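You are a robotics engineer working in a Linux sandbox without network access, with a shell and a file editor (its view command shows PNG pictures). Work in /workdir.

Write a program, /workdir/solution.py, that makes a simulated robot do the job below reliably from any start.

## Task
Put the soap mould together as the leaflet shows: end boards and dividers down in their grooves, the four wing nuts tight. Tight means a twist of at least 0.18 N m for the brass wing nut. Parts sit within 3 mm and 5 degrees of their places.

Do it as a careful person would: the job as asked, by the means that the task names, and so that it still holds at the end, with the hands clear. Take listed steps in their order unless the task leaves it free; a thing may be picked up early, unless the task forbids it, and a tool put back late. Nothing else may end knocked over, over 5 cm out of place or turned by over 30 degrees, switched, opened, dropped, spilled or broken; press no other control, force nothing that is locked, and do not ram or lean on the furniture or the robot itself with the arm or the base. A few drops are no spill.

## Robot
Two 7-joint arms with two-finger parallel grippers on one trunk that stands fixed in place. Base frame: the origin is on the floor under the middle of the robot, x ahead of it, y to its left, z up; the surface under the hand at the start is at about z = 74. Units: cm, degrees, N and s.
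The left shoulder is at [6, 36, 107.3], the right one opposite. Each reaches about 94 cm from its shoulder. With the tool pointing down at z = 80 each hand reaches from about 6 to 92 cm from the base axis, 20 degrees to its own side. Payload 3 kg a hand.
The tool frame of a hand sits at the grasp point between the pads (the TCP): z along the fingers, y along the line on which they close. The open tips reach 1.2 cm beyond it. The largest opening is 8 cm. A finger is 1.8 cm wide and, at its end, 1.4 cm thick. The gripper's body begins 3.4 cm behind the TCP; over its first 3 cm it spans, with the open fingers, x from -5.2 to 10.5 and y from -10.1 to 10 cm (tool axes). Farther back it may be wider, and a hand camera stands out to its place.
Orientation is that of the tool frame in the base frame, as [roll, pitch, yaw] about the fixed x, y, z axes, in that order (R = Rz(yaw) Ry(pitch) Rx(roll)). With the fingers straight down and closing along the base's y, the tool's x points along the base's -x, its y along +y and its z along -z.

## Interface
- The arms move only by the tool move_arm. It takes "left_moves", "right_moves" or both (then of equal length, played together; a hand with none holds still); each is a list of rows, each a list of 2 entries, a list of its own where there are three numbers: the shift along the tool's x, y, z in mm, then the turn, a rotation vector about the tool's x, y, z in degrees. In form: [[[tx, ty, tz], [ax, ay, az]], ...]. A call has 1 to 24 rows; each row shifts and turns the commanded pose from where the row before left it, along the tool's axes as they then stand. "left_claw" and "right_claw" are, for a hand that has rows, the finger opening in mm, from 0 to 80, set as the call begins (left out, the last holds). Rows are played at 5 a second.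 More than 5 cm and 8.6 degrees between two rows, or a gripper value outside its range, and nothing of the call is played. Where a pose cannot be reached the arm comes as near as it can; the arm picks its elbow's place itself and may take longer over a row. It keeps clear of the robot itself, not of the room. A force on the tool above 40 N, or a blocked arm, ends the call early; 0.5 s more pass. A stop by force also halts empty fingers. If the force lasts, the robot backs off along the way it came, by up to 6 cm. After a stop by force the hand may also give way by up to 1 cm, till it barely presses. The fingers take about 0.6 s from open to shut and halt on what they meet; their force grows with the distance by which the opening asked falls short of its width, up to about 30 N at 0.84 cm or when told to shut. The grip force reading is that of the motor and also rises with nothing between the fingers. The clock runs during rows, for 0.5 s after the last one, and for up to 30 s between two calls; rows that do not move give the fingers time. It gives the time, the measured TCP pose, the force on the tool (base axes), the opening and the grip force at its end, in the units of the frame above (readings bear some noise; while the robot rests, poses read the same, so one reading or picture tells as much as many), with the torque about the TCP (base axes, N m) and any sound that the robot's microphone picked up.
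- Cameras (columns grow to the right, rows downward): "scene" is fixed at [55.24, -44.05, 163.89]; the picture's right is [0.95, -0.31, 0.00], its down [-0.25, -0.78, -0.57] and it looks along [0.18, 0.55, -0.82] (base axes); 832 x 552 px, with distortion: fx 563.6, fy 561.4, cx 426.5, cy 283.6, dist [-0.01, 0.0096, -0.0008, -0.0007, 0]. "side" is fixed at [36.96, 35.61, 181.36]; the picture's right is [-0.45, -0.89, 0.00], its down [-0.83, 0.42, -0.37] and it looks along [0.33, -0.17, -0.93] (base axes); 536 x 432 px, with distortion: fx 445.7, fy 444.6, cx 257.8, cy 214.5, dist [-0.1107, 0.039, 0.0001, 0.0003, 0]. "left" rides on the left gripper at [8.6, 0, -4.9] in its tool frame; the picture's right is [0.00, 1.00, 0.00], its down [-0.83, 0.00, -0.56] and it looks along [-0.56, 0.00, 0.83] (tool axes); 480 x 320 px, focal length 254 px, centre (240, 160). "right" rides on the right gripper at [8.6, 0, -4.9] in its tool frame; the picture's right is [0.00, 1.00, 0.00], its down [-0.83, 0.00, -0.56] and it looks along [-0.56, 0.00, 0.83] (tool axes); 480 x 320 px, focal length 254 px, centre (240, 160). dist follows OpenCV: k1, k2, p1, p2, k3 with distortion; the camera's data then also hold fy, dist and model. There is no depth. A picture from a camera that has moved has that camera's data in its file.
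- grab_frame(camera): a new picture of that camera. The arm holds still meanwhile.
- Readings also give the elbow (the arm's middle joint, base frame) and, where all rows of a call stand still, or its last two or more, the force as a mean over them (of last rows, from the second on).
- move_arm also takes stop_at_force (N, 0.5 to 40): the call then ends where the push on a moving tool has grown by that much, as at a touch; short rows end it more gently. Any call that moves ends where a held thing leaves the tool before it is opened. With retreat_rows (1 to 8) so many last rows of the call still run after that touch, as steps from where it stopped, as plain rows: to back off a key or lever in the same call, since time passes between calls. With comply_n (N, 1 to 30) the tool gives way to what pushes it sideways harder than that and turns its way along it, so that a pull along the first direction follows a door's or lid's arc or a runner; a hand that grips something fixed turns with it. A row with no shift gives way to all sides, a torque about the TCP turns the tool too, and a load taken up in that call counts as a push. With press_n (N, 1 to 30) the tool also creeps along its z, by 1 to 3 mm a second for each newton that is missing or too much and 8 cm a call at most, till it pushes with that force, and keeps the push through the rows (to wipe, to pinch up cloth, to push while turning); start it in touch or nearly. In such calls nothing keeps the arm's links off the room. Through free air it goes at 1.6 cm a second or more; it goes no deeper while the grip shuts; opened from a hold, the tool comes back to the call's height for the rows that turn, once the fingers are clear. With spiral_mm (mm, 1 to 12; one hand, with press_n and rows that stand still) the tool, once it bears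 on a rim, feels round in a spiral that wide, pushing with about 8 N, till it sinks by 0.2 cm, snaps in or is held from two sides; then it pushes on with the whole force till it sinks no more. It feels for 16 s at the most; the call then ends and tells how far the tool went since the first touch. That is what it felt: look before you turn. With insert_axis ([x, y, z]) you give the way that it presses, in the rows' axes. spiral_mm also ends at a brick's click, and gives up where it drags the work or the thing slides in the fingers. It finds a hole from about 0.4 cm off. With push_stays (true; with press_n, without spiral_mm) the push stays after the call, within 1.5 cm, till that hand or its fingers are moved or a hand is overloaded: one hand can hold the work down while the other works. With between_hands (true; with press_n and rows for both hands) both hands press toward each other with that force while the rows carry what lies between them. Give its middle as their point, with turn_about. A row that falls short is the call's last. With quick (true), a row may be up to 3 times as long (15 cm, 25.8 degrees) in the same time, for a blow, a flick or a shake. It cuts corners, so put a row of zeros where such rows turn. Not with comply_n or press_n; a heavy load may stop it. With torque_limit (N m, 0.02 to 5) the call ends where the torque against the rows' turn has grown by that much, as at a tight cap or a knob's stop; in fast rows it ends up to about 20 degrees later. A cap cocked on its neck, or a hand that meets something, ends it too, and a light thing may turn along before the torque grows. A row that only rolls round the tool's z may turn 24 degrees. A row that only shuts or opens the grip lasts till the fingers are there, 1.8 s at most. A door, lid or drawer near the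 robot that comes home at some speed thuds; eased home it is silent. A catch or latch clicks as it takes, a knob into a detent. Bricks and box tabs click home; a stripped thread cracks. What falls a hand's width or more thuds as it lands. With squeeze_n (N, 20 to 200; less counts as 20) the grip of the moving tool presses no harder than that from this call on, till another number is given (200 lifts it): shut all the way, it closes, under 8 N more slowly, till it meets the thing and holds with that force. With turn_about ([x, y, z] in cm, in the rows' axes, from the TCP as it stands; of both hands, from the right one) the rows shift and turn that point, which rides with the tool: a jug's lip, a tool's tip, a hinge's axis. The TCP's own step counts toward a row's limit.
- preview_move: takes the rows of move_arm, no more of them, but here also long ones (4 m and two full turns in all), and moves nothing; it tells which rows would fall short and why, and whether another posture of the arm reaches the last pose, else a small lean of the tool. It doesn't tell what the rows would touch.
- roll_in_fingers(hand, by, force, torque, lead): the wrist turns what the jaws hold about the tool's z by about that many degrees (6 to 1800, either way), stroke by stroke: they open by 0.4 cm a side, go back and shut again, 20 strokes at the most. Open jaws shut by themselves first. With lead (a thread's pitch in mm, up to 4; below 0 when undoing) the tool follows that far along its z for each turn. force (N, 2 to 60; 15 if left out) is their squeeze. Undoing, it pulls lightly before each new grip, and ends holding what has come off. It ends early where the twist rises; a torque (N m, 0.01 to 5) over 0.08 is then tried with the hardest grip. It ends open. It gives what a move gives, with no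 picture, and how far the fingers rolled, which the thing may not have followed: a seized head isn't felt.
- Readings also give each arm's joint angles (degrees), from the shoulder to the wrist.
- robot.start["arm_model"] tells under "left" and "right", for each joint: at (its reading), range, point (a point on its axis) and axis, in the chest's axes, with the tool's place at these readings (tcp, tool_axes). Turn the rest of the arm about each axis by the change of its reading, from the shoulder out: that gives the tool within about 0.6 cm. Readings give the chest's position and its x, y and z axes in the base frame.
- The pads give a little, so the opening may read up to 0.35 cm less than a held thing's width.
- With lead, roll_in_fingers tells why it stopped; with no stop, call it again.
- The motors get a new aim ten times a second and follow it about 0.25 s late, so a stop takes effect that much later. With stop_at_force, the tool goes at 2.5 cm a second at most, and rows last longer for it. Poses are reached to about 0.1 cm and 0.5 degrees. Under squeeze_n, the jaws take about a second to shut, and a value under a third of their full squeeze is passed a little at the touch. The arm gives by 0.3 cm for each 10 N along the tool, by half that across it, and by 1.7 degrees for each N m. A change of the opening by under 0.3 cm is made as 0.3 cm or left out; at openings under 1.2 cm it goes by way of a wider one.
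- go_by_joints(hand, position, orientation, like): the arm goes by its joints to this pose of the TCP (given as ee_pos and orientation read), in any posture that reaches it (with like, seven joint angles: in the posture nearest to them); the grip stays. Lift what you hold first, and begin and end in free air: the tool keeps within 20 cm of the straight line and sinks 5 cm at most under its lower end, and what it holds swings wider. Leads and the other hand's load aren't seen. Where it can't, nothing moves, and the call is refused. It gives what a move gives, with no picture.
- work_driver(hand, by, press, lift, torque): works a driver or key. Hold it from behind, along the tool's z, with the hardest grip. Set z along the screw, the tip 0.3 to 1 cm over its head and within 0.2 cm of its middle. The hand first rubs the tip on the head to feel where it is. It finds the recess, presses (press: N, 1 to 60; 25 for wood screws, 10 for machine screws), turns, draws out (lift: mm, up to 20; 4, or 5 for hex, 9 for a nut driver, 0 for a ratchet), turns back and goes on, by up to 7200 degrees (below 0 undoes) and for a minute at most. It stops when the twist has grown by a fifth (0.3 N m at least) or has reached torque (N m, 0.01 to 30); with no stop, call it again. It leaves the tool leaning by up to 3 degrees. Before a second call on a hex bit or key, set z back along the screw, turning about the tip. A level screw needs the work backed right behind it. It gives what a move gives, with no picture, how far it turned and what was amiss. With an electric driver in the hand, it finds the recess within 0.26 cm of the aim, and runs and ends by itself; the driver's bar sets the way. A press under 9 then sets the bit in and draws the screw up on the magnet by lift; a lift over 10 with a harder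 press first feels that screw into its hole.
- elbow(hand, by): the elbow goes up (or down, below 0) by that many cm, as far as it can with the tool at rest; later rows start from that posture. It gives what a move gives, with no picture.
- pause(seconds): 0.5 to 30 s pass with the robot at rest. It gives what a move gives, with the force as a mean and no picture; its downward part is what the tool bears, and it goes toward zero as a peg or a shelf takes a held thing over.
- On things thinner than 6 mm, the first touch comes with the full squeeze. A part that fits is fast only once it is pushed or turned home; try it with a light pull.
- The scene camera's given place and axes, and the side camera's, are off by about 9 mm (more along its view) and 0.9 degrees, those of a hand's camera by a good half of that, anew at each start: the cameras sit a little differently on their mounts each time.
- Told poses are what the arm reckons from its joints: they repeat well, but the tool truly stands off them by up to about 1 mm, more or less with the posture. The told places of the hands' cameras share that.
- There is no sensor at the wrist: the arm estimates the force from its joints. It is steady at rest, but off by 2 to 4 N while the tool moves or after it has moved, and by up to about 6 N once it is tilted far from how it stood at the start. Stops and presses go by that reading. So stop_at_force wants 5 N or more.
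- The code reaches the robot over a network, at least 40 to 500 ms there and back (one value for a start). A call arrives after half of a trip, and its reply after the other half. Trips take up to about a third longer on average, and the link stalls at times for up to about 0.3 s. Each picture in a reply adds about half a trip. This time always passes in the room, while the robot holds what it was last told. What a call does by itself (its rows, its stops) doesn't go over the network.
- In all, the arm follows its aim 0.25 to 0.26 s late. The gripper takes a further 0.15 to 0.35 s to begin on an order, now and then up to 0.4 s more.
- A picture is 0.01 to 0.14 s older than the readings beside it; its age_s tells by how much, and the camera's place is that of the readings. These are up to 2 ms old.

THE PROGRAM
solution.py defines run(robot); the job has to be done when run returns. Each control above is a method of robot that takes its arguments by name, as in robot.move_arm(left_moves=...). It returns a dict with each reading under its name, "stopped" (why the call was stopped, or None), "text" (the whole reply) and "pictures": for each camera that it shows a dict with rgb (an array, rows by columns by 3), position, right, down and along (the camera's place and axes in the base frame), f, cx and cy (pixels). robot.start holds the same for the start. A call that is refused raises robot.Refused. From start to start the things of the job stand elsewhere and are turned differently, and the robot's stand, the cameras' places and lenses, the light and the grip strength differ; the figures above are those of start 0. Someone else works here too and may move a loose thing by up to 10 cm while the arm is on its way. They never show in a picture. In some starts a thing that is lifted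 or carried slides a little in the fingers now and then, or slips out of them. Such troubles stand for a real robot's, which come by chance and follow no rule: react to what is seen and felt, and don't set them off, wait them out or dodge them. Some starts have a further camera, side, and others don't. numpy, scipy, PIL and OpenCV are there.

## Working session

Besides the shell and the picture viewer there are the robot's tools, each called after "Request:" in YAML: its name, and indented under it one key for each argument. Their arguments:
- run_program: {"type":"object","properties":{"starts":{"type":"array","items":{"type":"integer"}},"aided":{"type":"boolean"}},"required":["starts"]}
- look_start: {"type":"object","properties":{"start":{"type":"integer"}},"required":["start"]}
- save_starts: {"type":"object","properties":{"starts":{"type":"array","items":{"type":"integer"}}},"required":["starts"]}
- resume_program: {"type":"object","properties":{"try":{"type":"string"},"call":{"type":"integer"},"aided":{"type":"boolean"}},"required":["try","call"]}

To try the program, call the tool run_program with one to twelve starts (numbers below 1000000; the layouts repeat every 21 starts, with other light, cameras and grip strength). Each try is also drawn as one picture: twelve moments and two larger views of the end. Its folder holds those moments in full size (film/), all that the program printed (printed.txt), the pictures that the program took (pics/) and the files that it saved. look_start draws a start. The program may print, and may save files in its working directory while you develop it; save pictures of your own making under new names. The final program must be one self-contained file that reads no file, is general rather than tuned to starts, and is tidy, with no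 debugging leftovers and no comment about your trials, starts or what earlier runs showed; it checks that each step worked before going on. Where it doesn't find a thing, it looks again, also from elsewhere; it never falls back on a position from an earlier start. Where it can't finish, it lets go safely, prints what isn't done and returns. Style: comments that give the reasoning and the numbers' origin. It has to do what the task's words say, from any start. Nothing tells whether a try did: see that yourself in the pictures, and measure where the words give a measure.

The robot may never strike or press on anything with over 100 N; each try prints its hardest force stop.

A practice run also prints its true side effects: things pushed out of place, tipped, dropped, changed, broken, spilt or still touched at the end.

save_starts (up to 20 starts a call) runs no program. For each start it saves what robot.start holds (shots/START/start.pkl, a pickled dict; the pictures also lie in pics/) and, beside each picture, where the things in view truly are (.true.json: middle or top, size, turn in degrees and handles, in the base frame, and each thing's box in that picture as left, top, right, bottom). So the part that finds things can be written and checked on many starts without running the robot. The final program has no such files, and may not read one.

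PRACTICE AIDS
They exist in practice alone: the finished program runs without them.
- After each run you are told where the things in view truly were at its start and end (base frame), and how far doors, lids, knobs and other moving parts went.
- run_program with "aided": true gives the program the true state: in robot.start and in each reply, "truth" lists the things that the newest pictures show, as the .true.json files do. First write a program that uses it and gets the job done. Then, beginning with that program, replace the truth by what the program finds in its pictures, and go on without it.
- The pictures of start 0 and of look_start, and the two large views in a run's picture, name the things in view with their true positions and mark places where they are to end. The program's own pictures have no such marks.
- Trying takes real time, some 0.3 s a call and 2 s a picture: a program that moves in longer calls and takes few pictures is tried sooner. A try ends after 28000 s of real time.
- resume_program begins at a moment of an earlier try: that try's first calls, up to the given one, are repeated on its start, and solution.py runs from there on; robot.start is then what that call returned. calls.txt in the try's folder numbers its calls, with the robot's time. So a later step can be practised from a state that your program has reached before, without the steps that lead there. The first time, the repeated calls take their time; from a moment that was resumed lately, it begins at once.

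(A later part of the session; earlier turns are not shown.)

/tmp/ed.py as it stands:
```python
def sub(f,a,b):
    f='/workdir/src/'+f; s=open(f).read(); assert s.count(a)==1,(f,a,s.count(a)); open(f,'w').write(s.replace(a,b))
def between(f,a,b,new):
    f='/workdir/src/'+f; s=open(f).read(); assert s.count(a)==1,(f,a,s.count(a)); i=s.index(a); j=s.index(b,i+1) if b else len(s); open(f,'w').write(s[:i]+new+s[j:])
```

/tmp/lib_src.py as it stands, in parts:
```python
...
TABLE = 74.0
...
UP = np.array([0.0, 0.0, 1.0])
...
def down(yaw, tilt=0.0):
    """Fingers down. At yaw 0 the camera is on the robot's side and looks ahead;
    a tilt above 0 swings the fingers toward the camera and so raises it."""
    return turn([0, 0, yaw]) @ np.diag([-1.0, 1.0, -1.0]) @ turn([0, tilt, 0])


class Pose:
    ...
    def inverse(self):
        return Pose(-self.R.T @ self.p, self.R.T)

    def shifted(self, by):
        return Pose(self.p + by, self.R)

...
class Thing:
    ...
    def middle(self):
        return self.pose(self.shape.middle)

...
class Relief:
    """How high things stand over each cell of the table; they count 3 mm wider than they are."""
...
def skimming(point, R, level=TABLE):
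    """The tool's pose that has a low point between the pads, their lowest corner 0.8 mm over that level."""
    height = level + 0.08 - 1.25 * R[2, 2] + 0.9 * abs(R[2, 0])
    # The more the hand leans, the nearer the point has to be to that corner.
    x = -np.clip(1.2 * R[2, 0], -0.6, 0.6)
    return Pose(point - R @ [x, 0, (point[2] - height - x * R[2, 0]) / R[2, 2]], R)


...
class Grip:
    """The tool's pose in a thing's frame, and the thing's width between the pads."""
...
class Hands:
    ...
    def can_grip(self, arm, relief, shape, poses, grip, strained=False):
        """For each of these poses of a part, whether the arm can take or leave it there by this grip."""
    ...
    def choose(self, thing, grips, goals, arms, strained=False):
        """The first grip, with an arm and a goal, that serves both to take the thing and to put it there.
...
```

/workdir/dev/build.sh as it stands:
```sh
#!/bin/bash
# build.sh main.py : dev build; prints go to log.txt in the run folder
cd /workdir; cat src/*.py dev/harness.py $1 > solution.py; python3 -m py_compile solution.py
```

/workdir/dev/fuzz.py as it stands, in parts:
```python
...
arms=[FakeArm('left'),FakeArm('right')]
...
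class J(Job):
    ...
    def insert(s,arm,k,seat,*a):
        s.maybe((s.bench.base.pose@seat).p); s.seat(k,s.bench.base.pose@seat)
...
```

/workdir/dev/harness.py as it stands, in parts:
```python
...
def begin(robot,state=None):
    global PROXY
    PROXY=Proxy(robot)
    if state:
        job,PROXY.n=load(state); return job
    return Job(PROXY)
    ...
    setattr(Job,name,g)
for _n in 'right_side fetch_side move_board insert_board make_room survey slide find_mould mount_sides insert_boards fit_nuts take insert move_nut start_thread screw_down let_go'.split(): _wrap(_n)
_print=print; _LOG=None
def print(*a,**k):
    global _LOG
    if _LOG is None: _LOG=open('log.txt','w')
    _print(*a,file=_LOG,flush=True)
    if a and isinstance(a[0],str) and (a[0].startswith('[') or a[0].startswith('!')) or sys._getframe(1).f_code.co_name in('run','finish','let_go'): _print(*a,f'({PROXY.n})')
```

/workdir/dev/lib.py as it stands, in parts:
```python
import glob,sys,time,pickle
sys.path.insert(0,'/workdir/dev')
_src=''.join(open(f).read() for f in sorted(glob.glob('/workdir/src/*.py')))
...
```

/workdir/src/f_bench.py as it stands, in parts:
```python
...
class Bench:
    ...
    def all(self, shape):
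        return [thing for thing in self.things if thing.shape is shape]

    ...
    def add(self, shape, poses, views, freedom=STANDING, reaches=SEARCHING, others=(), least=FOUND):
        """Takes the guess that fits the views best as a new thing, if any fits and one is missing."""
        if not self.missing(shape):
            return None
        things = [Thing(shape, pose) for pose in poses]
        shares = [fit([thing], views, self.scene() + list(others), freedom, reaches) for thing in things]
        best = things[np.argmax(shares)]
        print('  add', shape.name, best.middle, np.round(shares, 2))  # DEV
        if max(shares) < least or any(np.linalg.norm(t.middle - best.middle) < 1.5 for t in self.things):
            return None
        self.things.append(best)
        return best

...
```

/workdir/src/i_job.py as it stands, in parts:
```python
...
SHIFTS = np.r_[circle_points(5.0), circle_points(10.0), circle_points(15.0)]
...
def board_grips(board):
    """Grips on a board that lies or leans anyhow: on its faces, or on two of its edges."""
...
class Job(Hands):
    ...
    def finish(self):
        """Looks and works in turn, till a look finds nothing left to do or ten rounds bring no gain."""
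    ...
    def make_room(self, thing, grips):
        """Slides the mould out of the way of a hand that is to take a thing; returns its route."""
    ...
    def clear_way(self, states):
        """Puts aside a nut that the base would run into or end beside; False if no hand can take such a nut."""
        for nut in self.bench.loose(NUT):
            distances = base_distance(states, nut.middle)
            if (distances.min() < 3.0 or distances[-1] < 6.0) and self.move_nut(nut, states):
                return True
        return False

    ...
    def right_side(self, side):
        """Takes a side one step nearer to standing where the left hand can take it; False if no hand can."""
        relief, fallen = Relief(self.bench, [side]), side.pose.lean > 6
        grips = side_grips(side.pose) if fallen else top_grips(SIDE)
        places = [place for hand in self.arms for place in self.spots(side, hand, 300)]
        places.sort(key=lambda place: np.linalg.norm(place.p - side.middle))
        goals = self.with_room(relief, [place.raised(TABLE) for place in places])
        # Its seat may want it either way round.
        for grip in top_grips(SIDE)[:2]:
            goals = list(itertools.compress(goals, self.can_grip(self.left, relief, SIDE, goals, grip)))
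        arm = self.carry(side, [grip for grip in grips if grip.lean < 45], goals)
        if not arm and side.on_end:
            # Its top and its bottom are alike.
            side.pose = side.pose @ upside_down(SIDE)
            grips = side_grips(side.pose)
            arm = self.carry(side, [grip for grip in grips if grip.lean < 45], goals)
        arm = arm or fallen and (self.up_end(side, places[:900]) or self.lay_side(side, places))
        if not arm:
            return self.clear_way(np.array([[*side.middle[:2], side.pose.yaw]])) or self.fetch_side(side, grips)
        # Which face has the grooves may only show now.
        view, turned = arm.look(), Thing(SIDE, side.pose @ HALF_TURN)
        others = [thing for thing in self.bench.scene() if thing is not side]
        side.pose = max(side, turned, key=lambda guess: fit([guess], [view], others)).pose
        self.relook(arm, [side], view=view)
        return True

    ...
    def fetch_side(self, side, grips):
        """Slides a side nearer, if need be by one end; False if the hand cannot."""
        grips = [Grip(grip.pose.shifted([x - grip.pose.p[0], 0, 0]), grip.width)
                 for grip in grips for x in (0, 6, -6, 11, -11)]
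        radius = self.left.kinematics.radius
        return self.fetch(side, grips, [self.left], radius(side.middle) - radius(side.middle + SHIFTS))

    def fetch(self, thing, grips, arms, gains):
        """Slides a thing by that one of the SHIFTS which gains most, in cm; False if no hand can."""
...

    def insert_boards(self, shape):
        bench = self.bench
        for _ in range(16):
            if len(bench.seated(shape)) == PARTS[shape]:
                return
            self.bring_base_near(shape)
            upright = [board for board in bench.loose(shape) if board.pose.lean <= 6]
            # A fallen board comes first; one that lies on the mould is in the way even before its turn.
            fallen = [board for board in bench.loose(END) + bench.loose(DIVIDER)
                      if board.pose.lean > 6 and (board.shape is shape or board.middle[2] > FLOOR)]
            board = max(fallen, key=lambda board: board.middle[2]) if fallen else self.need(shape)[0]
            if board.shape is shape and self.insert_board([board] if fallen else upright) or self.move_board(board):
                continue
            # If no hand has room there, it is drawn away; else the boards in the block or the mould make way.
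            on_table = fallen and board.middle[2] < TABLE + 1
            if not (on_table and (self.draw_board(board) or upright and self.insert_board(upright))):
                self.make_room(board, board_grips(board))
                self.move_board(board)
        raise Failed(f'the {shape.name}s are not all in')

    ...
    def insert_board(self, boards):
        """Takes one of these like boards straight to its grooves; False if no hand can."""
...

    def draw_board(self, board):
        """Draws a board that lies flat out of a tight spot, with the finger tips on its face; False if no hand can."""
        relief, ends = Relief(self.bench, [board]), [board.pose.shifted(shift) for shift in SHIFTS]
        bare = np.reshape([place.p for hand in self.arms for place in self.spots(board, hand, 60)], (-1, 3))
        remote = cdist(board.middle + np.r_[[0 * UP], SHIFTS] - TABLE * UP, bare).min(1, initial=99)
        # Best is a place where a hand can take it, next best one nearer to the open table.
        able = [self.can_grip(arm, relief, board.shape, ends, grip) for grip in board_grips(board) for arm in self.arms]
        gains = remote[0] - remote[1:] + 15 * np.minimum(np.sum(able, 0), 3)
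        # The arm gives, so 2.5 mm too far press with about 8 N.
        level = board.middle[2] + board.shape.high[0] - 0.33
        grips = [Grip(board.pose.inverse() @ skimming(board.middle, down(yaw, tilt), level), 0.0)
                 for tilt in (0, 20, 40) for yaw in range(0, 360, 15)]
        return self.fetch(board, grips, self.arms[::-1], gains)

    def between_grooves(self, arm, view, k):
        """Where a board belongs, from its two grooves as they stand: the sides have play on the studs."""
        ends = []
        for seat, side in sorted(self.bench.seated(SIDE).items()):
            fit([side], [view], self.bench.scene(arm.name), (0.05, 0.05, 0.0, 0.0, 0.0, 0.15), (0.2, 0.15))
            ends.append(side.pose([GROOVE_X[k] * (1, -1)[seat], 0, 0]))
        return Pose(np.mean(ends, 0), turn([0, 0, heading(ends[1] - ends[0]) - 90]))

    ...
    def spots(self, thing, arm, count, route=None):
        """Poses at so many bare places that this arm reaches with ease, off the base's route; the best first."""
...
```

```bash
cd /workdir; python3 - <<'E'
import sys
sys.path.insert(0,'/workdir/dev')
from ed import *
between('i_job.py','    def draw_board(self, board):','    def between_grooves(','')
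sub('i_job.py','''    def insert_boards(self, shape):
''','''    def draw_out(self, thing, grips):
        """Draws a fallen part out of a tight spot, with the finger tips on top of it; False if no hand can."""
        shape, pose, relief = thing.shape, thing.pose, Relief(self.bench, [thing])
        bare = np.reshape([place.p for hand in self.arms for place in self.spots(thing, hand, 60)], (-1, 3))
        remote = cdist(thing.middle + np.r_[[0 * UP], SHIFTS] - TABLE * UP, bare).min(1, initial=99)
        # Best is a place where one of these grips will serve, next best one nearer to the open table.
        ends = [pose.shifted(shift) for shift in SHIFTS]
        able = [self.can_grip(arm, relief, shape, ends, grip) for grip in grips for arm in self.arms]
        gains = remote[0] - remote[1:] + 15 * np.minimum(np.sum(able, 0), 3)
        # The middle of its top face, or of its top edge if it leans. The arm gives: 2.5 mm too far make about 8 N.
        top = pose(shape.middle + (shape.high - shape.middle) * np.sign(pose.R[2]) * (np.abs(pose.R[2]) > 0.2))
        presses = [Grip(pose.inverse() @ skimming(top, down(yaw, tilt), top[2] - 0.33), 0.0)
                   for tilt in (0, 20, 40) for yaw in range(0, 360, 15)]
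        return self.fetch(thing, presses, self.arms[::-1], gains)

    def insert_boards(self, shape):
''')
sub('i_job.py','''            on_table = fallen and board.middle[2] < TABLE + 1
            if not (on_table and (self.draw_board(board) or upright and self.insert_board(upright))):
                self.make_room(board, board_grips(board))
''','''            on_table, grips = fallen and board.middle[2] < TABLE + 1, board_grips(board)
            if not (on_table and (self.draw_out(board, grips) or upright and self.insert_board(upright))):
                self.make_room(board, grips)
''')
sub('i_job.py','''            return self.clear_way(np.array([[*side.middle[:2], side.pose.yaw]])) or self.fetch_side(side, grips)
''','''            return (self.clear_way(np.array([[*side.middle[:2], side.pose.yaw]])) or self.fetch_side(side, grips)
                    or fallen and not side.on_end and self.draw_out(side, grips[:16]))
''')
sub('f_bench.py','''        best = things[np.argmax(shares)]
        print('  add', shape.name, best.middle, np.round(shares, 2))  # DEV
        if max(shares) < least or any(np.linalg.norm(t.middle - best.middle) < 1.5 for t in self.things):
            return None
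''','''        # A guess may have been drawn to a thing that is known already.
        shares *= np.array([all(np.linalg.norm(t.middle - new.middle) > 1.5 for t in self.things) for new in things])
        best = things[np.argmax(shares)]
        print('  add', shape.name, best.middle, np.round(shares, 2))  # DEV
        if max(shares) < least:
            return None
''')
E
grep -n "draw_board" -r dev/*.py src; cat dev/x8.py; ls runs/078_start1075/state*; grep -n "def side_grips" -A10 src/i_job.py | tail -6; cat dev/fuzz.py | cut -c1-200
```

```text
dev/x11.py:16:                r=job.draw_board(board); job.spots=spots
dev/x12.py:8:                r=job.draw_board(board); job.spots=spots
class Stop(Exception): pass
def run(robot):
    job=begin(robot,'/workdir/runs/056_start1017/state_266.pkl')
    job.unfinished=[]
    def stop(*a): raise Stop
    Job.insert_boards=stop
    try:
        job.right_side(job.bench.loose(SIDE)[0]); job.let_go()
        job.finish()
    except Stop: print('[sides on]')
    except Exception: print(traceback.format_exc()[-700:])
runs/078_start1075/state_134.pkl
runs/078_start1075/state_136.pkl
runs/078_start1075/state_176.pkl
runs/078_start1075/state_178.pkl
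runs/078_start1075/state_219.pkl
runs/078_start1075/state_221.pkl
runs/078_start1075/state_260.pkl
runs/078_start1075/state_262.pkl
runs/078_start1075/state_301.pkl
runs/078_start1075/state_303.pkl
runs/078_start1075/state_343.pkl
runs/078_start1075/state_345.pkl
runs/078_start1075/state_386.pkl
runs/078_start1075/state_388.pkl
runs/078_start1075/state_428.pkl
runs/078_start1075/state_43.pkl
runs/078_start1075/state_54.pkl
runs/078_start1075/state_93.pkl
runs/078_start1075/state_95.pkl
51-    grips = [Grip(Pose(SIDE.middle, turn([roll, 0, 0])) @ Pose([x, 0, size / 2 - depth], down(flip, tilt)), across)
52-             for depth in (0.7, 0.0) for x in (0, 2.5, -2.5, 5, -5) for tilt in (0, 30, 20, -20) for flip in (0, 180)
53-             for roll, size, across in faces]
54-    return [grip for grip in grips if np.linalg.norm((pose @ grip.pose).tool_lean) < 72]
55-
56-
"""fuzz.py SHAPE seed0 seed1 : dry plan with one random fall of that shape; prints dead ends"""
import lib
from lib import *
lib.fit=lambda *a,**k:0
arms=[FakeArm('left'),FakeArm('right')]
for a in arms: a.look=lambda:None
class Slip(Exception): pass
class Done(Exception): pass
class J(Job):
    def __init__(s,b,shape,rng):
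        s.bench=b; s.arms=s.left,s.right=arms; s.tight=set(); s.unfinished=[]; s.log=[]; b.find_nuts=s.refind
        s.shape,s.rng,s.dropped=shape,rng,None; s.count=rng.integers({SIDE:2,END:2,DIVIDER:4,NUT:8}[shape]); s.after=0
    def refind(s,v,rests=None): s.bench.things.append(s.t)
    def relook(s,*a,**k): pass
    def find_mould(s,arm): pass
    def say(s,x):
        if s.dropped: s.log.append(x); s.after+=1
    def slide(s,arm,things,grip,poses): place_together(things,poses[-1]); s.say('slide-'+things[0].shape.name+str(tuple(int(x) for x in things[0].middle[:2])).replace(' ',''))
    def take(s,arm,t,g): s.t=t; s.g=g; t.racked=False
    def maybe(s,to):
        t,rng,b=s.t,s.rng,s.bench
        if t.shape is not s.shape or s.dropped: return
        s.count-=1
        if s.count>=0: return
        rel=Relief(b,[t])
        for _ in range(3000):
            f=max(0,rng.uniform(-.4,.9)); xy=t.middle[:2]*(1-f)+f*to[:2]+rng.normal(size=2)*(3 if t.shape is SIDE else 4.5)
            if t.shape is NUT: p=lying_nut(*xy,rng.uniform(0,360),NUT_RESTS[rng.choice(4,p=[.7,.1,.1,.1])])
            elif t.shape is SIDE: p=resting(SIDE,xy,turn([0,0,t.pose.yaw+rng.normal()*15])@turn([rng.choice([90,-90]),0,0]))
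            else: p=resting(t.shape,xy,turn([0,0,rng.uniform(0,360)])@turn([0,rng.choice([90,-90]),0]))
            pts=p(patch(t.shape.low*[1,1,1],[t.shape.high[0]-t.shape.low[0],0,0],[0,0,t.shape.high[2]],0.5)) if t.shape is SIDE else p(t.shape.points)
            if rel.at(rel.room,pts).min()>0 and b.inside(p(t.shape.middle))>(2 if t.shape is NUT else 3): break
        else: raise Done
        t.pose=p; s.dropped=t; s.log.append(f'drop{t.middle[:2].round().astype(int)}'); s.pic=draw(b,[],3)
        pickle.dump([(t.shape.name,t.pose.p,t.pose.R,t.seat,t.racked) for t in b.things],open(f'/tmp/drop_{s.tag}.pkl','wb'))
        raise Slip
    def seat(s,k,pose):
        s.t.seat=k; s.t.pose=pose; s.say('seat')
        if s.t is s.dropped: raise Done
    def insert(s,arm,k,seat,*a):
        s.maybe((s.bench.base.pose@seat).p); s.seat(k,s.bench.base.pose@seat)
    def put_down(s,arm,goal):
        s.maybe(goal.p); t=s.t
        if t.shape is NUT: t.pose=standing(*goal.p[:2],goal.yaw) if goal.lean<60 else goal if goal(NUT.middle)[2]<75.3 else lying_nut(*goal(NUT.middle)[:2],goal.yaw)
        else: t.pose=resting(t.shape,goal(t.shape.middle)[:2],goal.R)
        s.say(f"{arm.name[0]}-{t.shape.name[:4]}{t.middle[:2].round().astype(int)}"+('^' if t.pose.lean<20 else '|' if t.on_end else '_'))
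    def start_thread(s,arm,k):
        s.maybe(s.bench.base.pose(STUDS[k])); s.tight.add(k); s.seat(k,s.bench.base.pose@nut_seats(k)[0])
def restore(tag):
    b=true_bench(int(tag.split('_')[1])%21); names={v.name:v for v in SHAPES.values()}; b.things=[]
    for n,p,R,seat,racked in pickle.load(open(f'/tmp/drop_{tag}.pkl','rb')):
        t=Thing(names[n],Pose(p,R)); t.seat,t.racked=seat,racked; b.things.append(t)
    return b
if __name__=='__main__':
    shape=SHAPES[sys.argv[1]]; seeds=range(int(sys.argv[2]),int(sys.argv[3])) if len(sys.argv)==4 and ',' not in sys.argv[2] else map(int,sys.argv[2].strip(',').split(','))
    for seed in seeds:
        j=J(true_bench(seed%21),shape,np.random.default_rng(seed)); j.tag=f'{sys.argv[1]}_{seed}'; t0=time.time(); last=None; res='ok'
        for t in j.bench.things: t.racked=t.shape in(END,DIVIDER)
        for _ in range(5):
            try: j.work(); res='nodrop' if not j.dropped else 'ok'; break
            except Slip: pass
            except Done: res='ok'; break
            except Failed as e:
                res='FAILED '+str(e)
                if last==j.after: break
                last=j.after
        if res.startswith('F'): Image.fromarray(np.hstack([getattr(j,'pic',draw(j.bench,[],3)),draw(j.bench,[],3)])).save(f'/tmp/fz_{j.tag}.png')
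        print(j.tag,round(time.time()-t0),res,' '.join(j.log)[:260],flush=True)
```

```bash
cd /workdir; python3 - <<'E'
import sys
sys.path.insert(0,'/workdir/dev')
from ed import *
sub('i_job.py','''            return (self.clear_way(np.array([[*side.middle[:2], side.pose.yaw]])) or self.fetch_side(side, grips)
                    or fallen and not side.on_end and self.draw_out(side, grips[:16]))
''','''            hemmed_in = fallen and not side.on_end and not self.choose(side, grips, [side.pose], self.arms)
            return (self.clear_way(np.array([[*side.middle[:2], side.pose.yaw]])) or self.fetch_side(side, grips)
                    or hemmed_in and self.draw_out(side, grips))
''')
sub('i_job.py','''        gains = remote[0] - remote[1:] + 15 * np.minimum(np.sum(able, 0), 3)
        # The middle of its top face, or of its top edge if it leans. The arm gives: 2.5 mm too far make about 8 N.
        top = pose(shape.middle + (shape.high - shape.middle) * np.sign(pose.R[2]) * (np.abs(pose.R[2]) > 0.2))
''','''        gains = remote[0] - remote[1:] + 15 * np.minimum(np.sum(able, 0), 3)
        # One that leans is pressed on its top edge, and any way that frees it is a gain.
        upward = np.sign(pose.R[2]) * (np.abs(pose.R[2]) > 0.2)
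        top = pose(shape.middle + (shape.high - shape.middle) * upward)
        gains += 20 * (np.count_nonzero(upward) > 1)
        # The arm gives, so 2.5 mm too far press with about 8 N.
''')
E
cat > dev/x8.py <<'E'
class Stop(Exception): pass
def run(robot):
    job=begin(robot,'/workdir/runs/078_start1075/state_54.pkl')
    def stop(*a): raise Stop
    Job.insert_boards=stop
    try: job.finish()
    except Stop: print('[sides on]')
    except Exception: print(traceback.format_exc()[-700:])
E
sed -i "s/'right_side fetch_side/'draw_out right_side fetch_side/" dev/harness.py; dev/build.sh dev/x8.py; grep -n "^5[3-5] \|^ *5[3-5][ .:]" runs/078_start1075/calls.txt | cut -c1-150
```

```text
53:53 108.7 s move_arm
54:54 109.2 s grab_frame
55:55 111.5 s move_arm
```

Request:
resume_program:
  try: "078_start1075"
  call: 54

```text
start 1075: the program ran to its end; ended at 761 s after 303 calls; force stops 0; side effects: none; picture: runs/079_start1075/film.png
truly, at the start (base frame, cm): mould base middle [75.2, 5.7, 77.8], turned 15.0 degrees; mould side middle [70.1, 41.2, 76.6], turned 2.0 degrees; mould side middle [72.4, 46.7, 76.6], turned -2.0 degrees; end board middle [78.9, -10.4, 77.4], turned -115.0 degrees; mould divider middle [77.2, -14.0, 78.3], turned -115.0 degrees; mould divider middle [75.5, -17.7, 78.3], turned -115.0 degrees; mould divider middle [73.8, -21.3, 78.3], turned -115.0 degrees; mould divider middle [72.1, -24.9, 78.3], turned -115.0 degrees; end board middle [70.5, -28.6, 77.4], turned -115.0 degrees; brass wing nut middle [86.0, 31.4, 74.6], turned 131.0 degrees; brass wing nut middle [68.5, 55.2, 74.6], turned -14.0 degrees; brass wing nut middle [64.0, 28.2, 74.6], turned -29.0 degrees; brass wing nut middle [75.2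, 22.8, 74.6], turned 120.0 degrees; slotted block middle [74.7, -19.5, 75.2], turned -115.0 degrees
truly, at the end (base frame, cm): mould base middle [61.3, 5.1, 77.8], turned 90.0 degrees; mould side middle [56.6, 5.0, 78.4], turned -90.0 degrees; mould side middle [66.0, 5.1, 78.4], turned 90.0 degrees; end board middle [78.9, -10.4, 77.4], turned -115.0 degrees; mould divider middle [77.2, -14.0, 78.3], turned -115.0 degrees; mould divider middle [75.5, -17.7, 78.3], turned -115.0 degrees; mould divider middle [73.8, -21.3, 78.3], turned -115.0 degrees; mould divider middle [72.1, -24.9, 78.3], turned -115.0 degrees; end board middle [70.5, -28.6, 77.4], turned -115.0 degrees; brass wing nut middle [86.0, 31.4, 74.6], turned 131.0 degrees; brass wing nut middle [78.4, 33.0, 75.0], turned -4.0 degrees; brass wing nut middle [64.0, 28.2, 74.6], turned -29.0 degrees; brass wing nut middle [75.2, 22.8, 74.6], turned 120.0 degrees; slotted block middle [74.7, -19.5, 75.2], turned -115.0 degrees
Looking again: the side is not where it was. (118)
[sides on] (357)
```

```bash
cd /workdir; grep "^==" runs/079_start1075/log.txt | cut -c1-70 | tr '\n' ';' | cut -c1-2500; echo; dev/lg 079_start1075 93 118 190
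```

```text
== survey 54 t=0 [0];== mount_sides 93 t=180.4 [];== right_side 93 t=180.4 ['side'];== move_nut 93 t=180.4 ['wing nut'];== take 93 t=180.4 ['left', 'wing nut'];== right_side 108 t=241.7 ['side'];== fetch_side 108 t=241.7 ['side'];== draw_out 108 t=241.7 ['side'];== slide 108 t=241.7 ['left'];== let_go 118 t=264.2 [];== survey 121 t=267.3 [5];== mount_sides 160 t=340.3 [];== right_side 160 t=340.3 ['side'];== take 160 t=340.3 ['left', 'side'];== right_side 178 t=404.5 ['side'];== take 178 t=404.5 ['left', 'side'];== right_side 195 t=438.9 ['side'];== take 195 t=438.9 ['left', 'side'];== right_side 217 t=486.9 ['side'];== take 217 t=486.9 ['left', 'side'];== right_side 237 t=529.9 ['side'];== take 237 t=529.9 ['left', 'side'];== take 259 t=577.3 ['left', 'side'];== insert 266 t=589.9 ['left', 1];== move_nut 293 t=633.8 ['wing nut'];== take 293 t=633.8 ['left', 'wing nut'];== slide 310 t=669.9 ['left'];== find_mould 326 t=707.2 ['left'];== take 332 t=715.0 ['left', 'side'];== insert 339 t=732.8 ['left', 0];

== mount_sides 93 t=180.4 []
== right_side 93 t=180.4 ['side']
== move_nut 93 t=180.4 ['wing nut']
== take 93 t=180.4 ['left', 'wing nut']
94 t216.8 l t<close_on n24 p[68.45 55.34 81.33] e[-0.02 -0.05 0.] F[-1.6 -1.8 -0.5] Tz-0.19 o4.58
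 fit wing nut share 1.00 [68.71 56.19 75.06] r[11.09 91.53 140.94] d[0.01 -0.08 0.] [0. -0. 0.71]
96 t218.7 l m<close_on n1 p[68.5 55.25 79.37] e[0.01 -0.06 0.04] F[-1. -1.8 0.4] Tz-0.07 o4.58
97 t221.7 l m<lower n10 p[68.5 55.22 75.32] e[0.01 -0.09 -0.01] F[-0.7 -2.8 0.8] Tz-0.32 o4.58
98 t224.4 l grip<close_on n7 p[68.49 55.22 75.32] e[-0.01 -0.09 -0.02] F[-0.4 -2.8 0.5] Tz-0.3 o3.6
99 t226.6 l grip<close_on n6 p[68.49 55.22 75.32] e[-0.01 -0.09 -0.02] F[-0.4 -2.7 0.4] Tz-0.3 o3.6
 fit wing nut held share 0.96 [0.99 0.48 0.23] r[-43.92 -62.72 96.1] d[0.05 0.13 -0.02] [-0.01 -0.2 0.1]
102 t234.4 l t<put_down n26 p[67.96 21.95 77.28] e[-0.02 -0.05 -0.05] F[-1.3 -0.1 -0.7] Tz0.04 o3.6
 fit wing nut held share 0.96 [0.99 0.5 0.22] r[-44.03 -62.87 96.06] d[-0. 0.02 -0.] [0.04 -0.16 0.02]
 slid wing nut [0.01 0.02 0.01] [-0. 0.02 -0.01] [0.04 -0.16 0.02]
 fit wing nut held share 0.96 [0.94 0.48 0.25] r[-43.76 -62.57 96.2] d[0. 0.13 0.] [-0.05 -0. 0.13]
104 t237.3 l m<lower n6 p[68.03 21.97 75.35] e[0.06 -0.02 0.02] F[-0.6 0.2 0.1] Tz0.22 o3.6
106 t239.9 l grip<release n4 p[68.03 21.98 75.35] e[0.06 -0.02 0.02] F[-0.4 0.6 -0.4] Tz0.12 o4.58
107 t241.7 l m<release n4 p[67.96 21.96 82.32] e[-0.01 -0.04 -0.01] F[-0.4 -0.6 -3.8] Tz-0.01 o4.58
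 fit wing nut share 1.00 [67. 21.89 75.04] r[56.07 -42.55 -65.51] d[-0.06 -0.01 0.02] [-0. -0. -2.38]
 fit wing nut share 0.73 [66.95 21.92 74.78] r[75.08 79.48 85.54] d[-0.03 0.05 0.01] [0. 0. -2.74]
 fit wing nut share 0.74 [66.99 21.92 74.76] r[52.53 90.04 70.7] d[0. 0.05 -0.01] [0. -0. -0.52]
 fit wing nut share 0.61 [67.66 22.01 74.01] r[0. 0. 105.28] d[-0.32 -0.18 0.01] [0. 0. -2.72]
== right_side 108 t=241.7 ['side']
== fetch_side 108 t=241.7 ['side']
== draw_out 108 t=241.7 ['side']
== slide 108 t=241.7 ['left']
109 t251.8 l t<close_on n9 p[69.74 47.64 85.91] e[-0.02 -0.07 0.01] F[-0.4 -0.5 -1.] Tz-0.09 o1.39
 fit side share 0.72 [69.64 44.08 75.02] r[-56.31 1.01 -1.86] d[-0.02 0.02 0.] [0. -0. -0.34]
111 t253.6 l m<close_on n1 p[69.85 47.63 84.] e[0.08 -0.11 0.09] F[0. -1.1 -0.7] Tz-0.06 o1.39
112 t256.4 l m<lower n9 p[69.8 47.66 80.26] e[0.03 -0.08 0.] F[-1.4 -1.6 0.3] Tz-0.09 o1.39
113 t257.8 l m<close_on n2 p[69.78 47.63 79.92] e[0.01 -0.11 0.01] F[-1.8 -1.6 0.4] Tz-0.08 o1.39
114 t260.0 l slide<g n6 p[69.8 45.16 79.94] e[0.03 -0.06 0.04] F[-2.7 1. -2.1] Tz-0.05 o1.39
 fit side share 0.00 [69.68 41.5 75.02] r[-56.31 0.94 -1.73] d[0. 0. 0.] [0. 0. 0.]
116 t262.4 l grip<slide n4 p[69.8 45.17 79.94] e[0.03 -0.05 0.03] F[-2.8 0.9 -1.9] Tz-0.05 o1.39
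117 t264.2 l m<slide n4 p[69.74 45.15 87.95] e[-0.03 -0.07 0.04] F[-1.2 -1.9 -3.9] Tz-0.09 o1.39
 fit side share 0.00 [69.68 41.5 75.02] r[-56.31 0.94 -1.73] d[0. 0. 0.] [0. 0. 0.]
Looking again: the side is not where it was.
== let_go 118 t=264.2 []
```

View /workdir/runs/079_start1075/film.png

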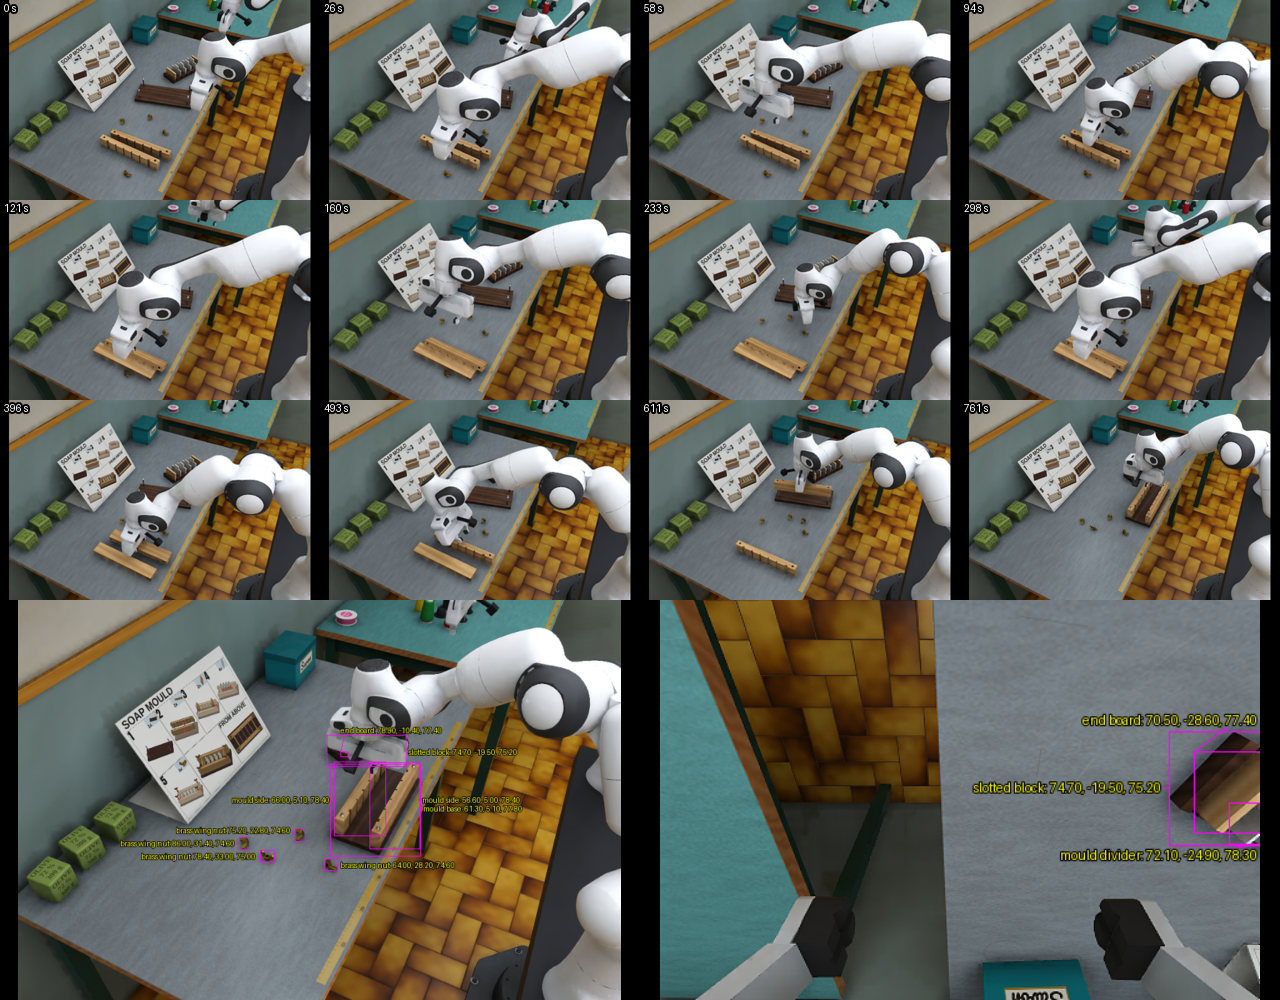

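```bash
cd /workdir; grep -n "add side" runs/079_start1075/log.txt | cut -c1-60; dev/lg 079_start1075 160 178 190 | grep -v slid | cut -c1-150
```

```text
31:  add side [69.4  46.58 76.45] [0.12 0.13]
32:  add side [69.72 46.22 76.46] [0.22 0.32 0.27 0.25 0.22 
34:  add side [72.45 50.89 75.16] [0.57 0.33 0.33 0.49 0.27 
111:  add side [69.16 46.3  76.34] [0.09 0.11]
112:  add side [71.84 50.28 76.62] [0.11 0.13]
113:  add side [69.72 45.69 76.28] [0.35 0.21 0.26 0.29 0.13
115:  add side [72.43 50.8  75.35] [0.66 0.76 0.54 0.75 0.32
== mount_sides 160 t=340.3 []
== right_side 160 t=340.3 ['side']
== take 160 t=340.3 ['left', 'side']
161 t374.6 l t<close_on n13 p[69.69 45.07 87.74] e[-0.01 -0.04 -0.05] F[-0.5 -1.9 -1.7] Tz0.09 o6.41
163 t377.9 l t<close_on n3 p[69.66 45.02 83.23] e[-0.04 -0.09 -0.11] F[0.1 -1.3 -0.7] Tz0.02 o6.41
 fit side share 1.00 [69.81 43.44 75.04] r[-61.33 0.95 -1.53] d[0.16 0.03 0.] [0. -0. 0.01]
165 t379.7 l m<close_on n1 p[69.89 43.19 80.89] e[0.08 -0.04 0.04] F[-0.4 -0.1 -1.4] Tz0.02 o6.41
166 t382.7 l m<lower n10 p[69.92 45.16 77.37] e[0.05 0.02 0.03] F[-0.8 -0.6 -0.9] Tz0.08 o6.41
167 t385.2 l grip<close_on n6 p[69.9 45.13 77.3] e[0.03 -0.01 -0.04] F[-0.4 -1.2 -0.5] Tz0.02 o5.18
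 fit side held share 0.40 [0.03 -2.6 1.29] r[-0.06 -127.25 -127.25] d[-0. 0. 0.09] [-0. -0.13 0.]
169 t391.7 l m<take n24 p[69.94 45.19 82.14] e[0.07 0.05 0.] F[-1.2 1.9 -7.] Tz-0.08 o5.18
171 t395.9 l t<put_down n13 p[70. 41.95 78.4] e[-0. -0.05 -0.] F[0.9 -0.5 -3.7] Tz-0.12 o5.18
 fit side held share 0.90 [0.03 -2.55 1.65] r[-0.13 -127.4 -127.07] d[0. 0.05 0.37] [-0.14 0.04 -0.02]
 fit side held share 0.85 [0.03 -2.54 1.57] r[-0.35 -127.39 -127.03] d[-0. 0.01 0.01] [-0.02 -0.01 -0.07]
173 t397.9 l m<put_down n1 p[70.02 41.85 78.62] e[-0.01 -0.09 0.01] F[0.2 -0.1 -4.4] Tz-0.14 o5.18
174 t399.8 l m<lower n5 p[70.03 41.89 76.8] e[0. -0.05 0.19] F[-0.2 0. 1.6] Tz0.06 o5.18
176 t402.8 l grip<release n4 p[69.98 41.88 76.82] e[-0.04 -0.05 0.2] F[0.2 -0.1 1.] Tz0.02 o6.38
177 t404.5 l m<release n4 p[69.96 41.83 83.56] e[-0.06 -0.1 -0.06] F[-1.7 -0.1 -3.7] Tz-0.17 o6.38
 fit side share 1.00 [69.69 39.35 75.18] r[-89.78 0.04 -0.33] d[-0.28 0.01 -0.02] [0. 0. -0.04]
 fit side share 0.45 [69.68 39.34 75.18] r[0.05 126.84 127.32] d[-0.29 0.01 -0.02] [-0. 0. -0.03]
 fit side share 1.00 [69.7 39.35 75.17] r[-89.78 0.04 -0.33] d[0.02 -0. -0.01] [-0. -0. -0.]
== right_side 178 t=404.5 ['side']
== take 178 t=404.5 ['left', 'side']
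```

```bash
cd /workdir; dev/lg 078_start1073 96 157 170 | grep -v "slid \|held" | cut -c1-150
```

```text
97 t147.8 l t<find_mould n6 p[58.42 4.87 97.03] e[0.02 0.02 0.03] F[0.2 0.5 -0.5] Tz-0.02 o3.2
 base [[-0.1, 0.1], [0.0, 4.0], [-0.2, -4.0]] [0.96 0.56 0.97 0.7 0.4 0.7 0.64 0.37 0.66]
== take 98 t=147.8 ['left', 'side']
100 t156.7 l t<close_on n28 p[79.06 53.68 84.51] e[0.01 -0. -0.] F[-0.4 0.7 0.5] Tz0.02 o3.6
 fit side share 1.00 [79.15 53.51 74.] r[0. 0. -1.5] d[0.09 -0.17 -0.01] [0. 0. -0.15]
102 t157.6 l m<close_on n1 p[79.21 53.56 82.51] e[0.06 0.05 0.01] F[-1. -0.3 0.8] Tz-0.09 o3.6
103 t160.0 l m<lower n9 p[79.19 53.51 78.48] e[0.04 -0. -0.02] F[0.8 -0.2 0.6] Tz-0.1 o3.6
104 t162.1 l grip<close_on n6 p[79.2 53.5 78.5] e[0.04 -0.01 -0.] F[1.1 -0.2 1.4] Tz-0.08 o2.41
== insert 105 t=162.1 ['left', 0]
106 t166.9 l t<over_mould n20 p[66.22 5.61 88.37] e[-0.01 0.02 0.02] F[0.6 -0.1 -3.1] Tz-0.04 o2.41
 fit base+1 share 0.91 [61.47 5.65 73.97] r[0. 0. 88.61] d[-0.07 -0.04 0.01] [0. 0. 0.12]
 fit base+1 share 0.91 [61.53 5.61 73.96] r[0. 0. 88.95] d[0.07 -0.03 -0.01] [0. 0. 0.35]
 line_up [0.27 0.08 1.89]
109 t168.2 l m<line_up n2 p[66.19 5.52 86.44] e[0.02 -0.01 -0.04] F[0.4 0.3 -3.3] Tz0.01 o2.41
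 fit base+1 share 0.91 [61.48 5.62 73.97] r[0. 0. 88.61] d[-0.05 0. 0.01] [0. 0. -0.34]
 line_up [0.09 0.02 0.04]
111 t169.4 l m<line_up n2 p[66.18 5.53 86.46] e[0.05 -0.02 -0.03] F[0.4 0.1 -3.4] Tz-0.13 o2.41
 fit base+1 share 0.91 [61.53 5.64 73.97] r[0. 0. 88.64] d[0.04 0.03 0.] [0. 0. 0.03]
 line_up [0.06 0.03 0.1]
113 t171.8 l enter<insert n8 p[66.18 5.48 85.78] e[0.04 -0.07 0.19] F[0.2 -2.6 4.] Tz0.05 o2.41
 sunk [1.34 -0.01]
115 t173.4 l m<insert n4 p[66.16 5.53 86.91] e[0.03 -0.01 0.03] F[-0.6 0.1 -3.7] Tz-0.01 o2.41
 fit base+1 share 0.89 [61.51 5.71 73.96] r[0. 0. 88.8] d[-0.01 0.06 -0.01] [0. 0. 0.16]
 line_up [0.05 0.1 0.9]
117 t174.6 l m<line_up n2 p[66.24 5.64 86.46] e[0.06 0.03 -0.01] F[-0.4 -0.3 -3.] Tz-0.01 o2.41
 fit base+1 share 0.91 [61.47 5.61 74.] r[0. 0. 88.79] d[-0.04 -0.09 0.03] [0. 0. -0.01]
 line_up [0.1 0.1 0.02]
119 t175.8 l m<line_up n2 p[66.1 5.53 86.51] e[0. 0.01 0.03] F[-0.2 0.4 -3.4] Tz-0.11 o2.41
 fit base+1 share 0.91 [61.53 5.71 73.98] r[0. 0. 88.8] d[0.06 0.1 -0.02] [0. 0. 0.01]
 line_up [0.09 0.07 0.04]
121 t177.0 l m<line_up n2 p[66.19 5.63 86.47] e[0.02 0.05 -0.03] F[-0.2 0.3 -3.3] Tz-0.02 o2.41
 fit base+1 share 0.92 [61.53 5.7 73.98] r[0. 0. 88.78] d[0. -0.01 0.01] [0. 0. -0.03]
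 line_up [0.03 0.04 0.06]
124 t184.4 l enter<insert n30 p[66.24 5.54 85.64] e[0.07 -0.03 0.05] F[2.1 -2. 1.3] Tz-0.18 o2.41
 sunk [1.52 0.14]
126 t186.0 l m<insert n4 p[66.2 5.59 86.87] e[0.03 0.02 -0.03] F[-0.6 -0.1 -3.5] Tz0.11 o2.41
 fit base+1 share 0.86 [61.51 5.77 73.97] r[0. 0. 88.89] d[-0.02 0.07 -0.02] [0. 0. 0.11]
 line_up [0.01 0.11 0.93]
128 t187.2 l m<line_up n2 p[66.2 5.69 86.47] e[0.05 0.05 -0.04] F[0.1 -0.2 -1.5] Tz0.09 o2.41
 fit base+1 share 0.87 [61.49 5.69 73.98] r[0. 0. 88.88] d[-0.02 -0.08 0.02] [0. 0. -0.01]
 line_up [0.05 0.11 0.09]
130 t188.4 l m<line_up n2 p[66.16 5.55 86.52] e[0.05 -0.02 0.02] F[0.6 0.7 -2.6] Tz-0.06 o2.41
 fit base+1 share 0.89 [61.5 5.73 73.96] r[0. 0. 88.9] d[0. 0.04 -0.02] [0. 0. 0.03]
 line_up [0.01 0.1 0.05]
132 t189.6 l m<line_up n2 p[66.11 5.63 86.45] e[-0. -0.02 -0.01] F[0.9 0.5 -2.2] Tz0.07 o2.41
 fit base+1 share 0.86 [61.51 5.74 73.96] r[0. 0. 88.87] d[0.01 0.02 -0.] [0. 0. -0.04]
 line_up [0.06 0.02 0.05]
135 t196.9 l enter<insert n30 p[66.19 5.67 85.56] e[0.07 0.02 -0.] F[-0.5 -0.1 -1.4] Tz-0.19 o2.41
 sunk [1.23 0.54]
137 t198.5 l m<insert n4 p[66.15 5.66 86.86] e[0.03 0.01 -0.] F[0. 0.7 -3.4] Tz-0.01 o2.41
 fit base+1 share 0.90 [61.37 5.78 73.95] r[0. 0. 88.9] d[-0.14 0.04 -0.01] [0. 0. 0.04]
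 line_up [0.14 0.08 0.7]
139 t199.7 l m<line_up n2 p[66.04 5.69 86.48] e[0.05 0.01 -0.01] F[0.4 0.7 -1.8] Tz-0.14 o2.41
 fit base+1 share 0.90 [61.37 5.8 73.91] r[0. 0. 88.92] d[-0. 0.01 -0.04] [0. 0. 0.02]
 line_up [0.04 0.03 0.1]
142 t207.1 l enter<insert n30 p[66.06 5.66 85.66] e[0.07 -0.01 0.06] F[2.8 -1.6 0.3] Tz-0.37 o2.41
 sunk [1.36 0.26]
144 t208.6 l m<insert n4 p[66. 5.71 86.77] e[0.01 0.04 -0.12] F[-0.6 0.6 -4.3] Tz-0.02 o2.41
 fit base+1 share 0.90 [61.32 5.83 73.94] r[0. 0. 89.1] d[-0.06 0.03 0.03] [0. 0. 0.17]
 line_up [0.08 0.14 0.86]
146 t209.9 l m<line_up n2 p[66. 5.78 86.5] e[0.04 0.07 -0.04] F[-1.1 -0.8 -2.3] Tz0.01 o2.41
 fit base+1 share 0.94 [61.29 5.82 73.95] r[0. 0. 89.04] d[-0.02 -0.01 0.] [0. 0. -0.06]
 line_up [0.08 0.09 0.08]
148 t211.1 l m<line_up n2 p[66.01 5.61 86.44] e[0.06 -0.02 -0.07] F[-1.3 -0.5 -2.6] Tz-0.04 o2.41
 fit base+1 share 0.94 [61.31 5.84 73.96] r[0. 0. 89.06] d[0.02 0.02 0.02] [0. 0. 0.01]
 line_up [0.05 0.11 0.01]
150 t212.3 l m<line_up n2 p[65.93 5.73 86.49] e[0. -0. -0.01] F[-1.1 -0.8 -2.5] Tz0.06 o2.41
 fit base+1 share 0.94 [61.32 5.85 73.96] r[0. 0. 89.04] d[0.01 0.01 0.] [0. 0. -0.02]
 line_up [0.1 0.03 0.01]
152 t213.6 l m<line_up n2 p[66.03 5.75 86.51] e[0.05 -0.01 0.01] F[-1.4 -0.8 -2.8] Tz0.08 o2.41
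154 t220.7 l enter<insert n30 p[66.05 5.74 85.7] e[0.06 -0.02 0.1] F[0.9 -1.5 0.9] Tz-0.22 o2.41
 sunk [1.31 0.3]
156 t222.3 l m<insert n4 p[66.04 5.84 86.88] e[0.05 0.08 -0.02] F[0.6 -0.7 -4.5] Tz-0.13 o2.41
Looking again: the side did not go in.
== let_go 156 t=222.3 []
```

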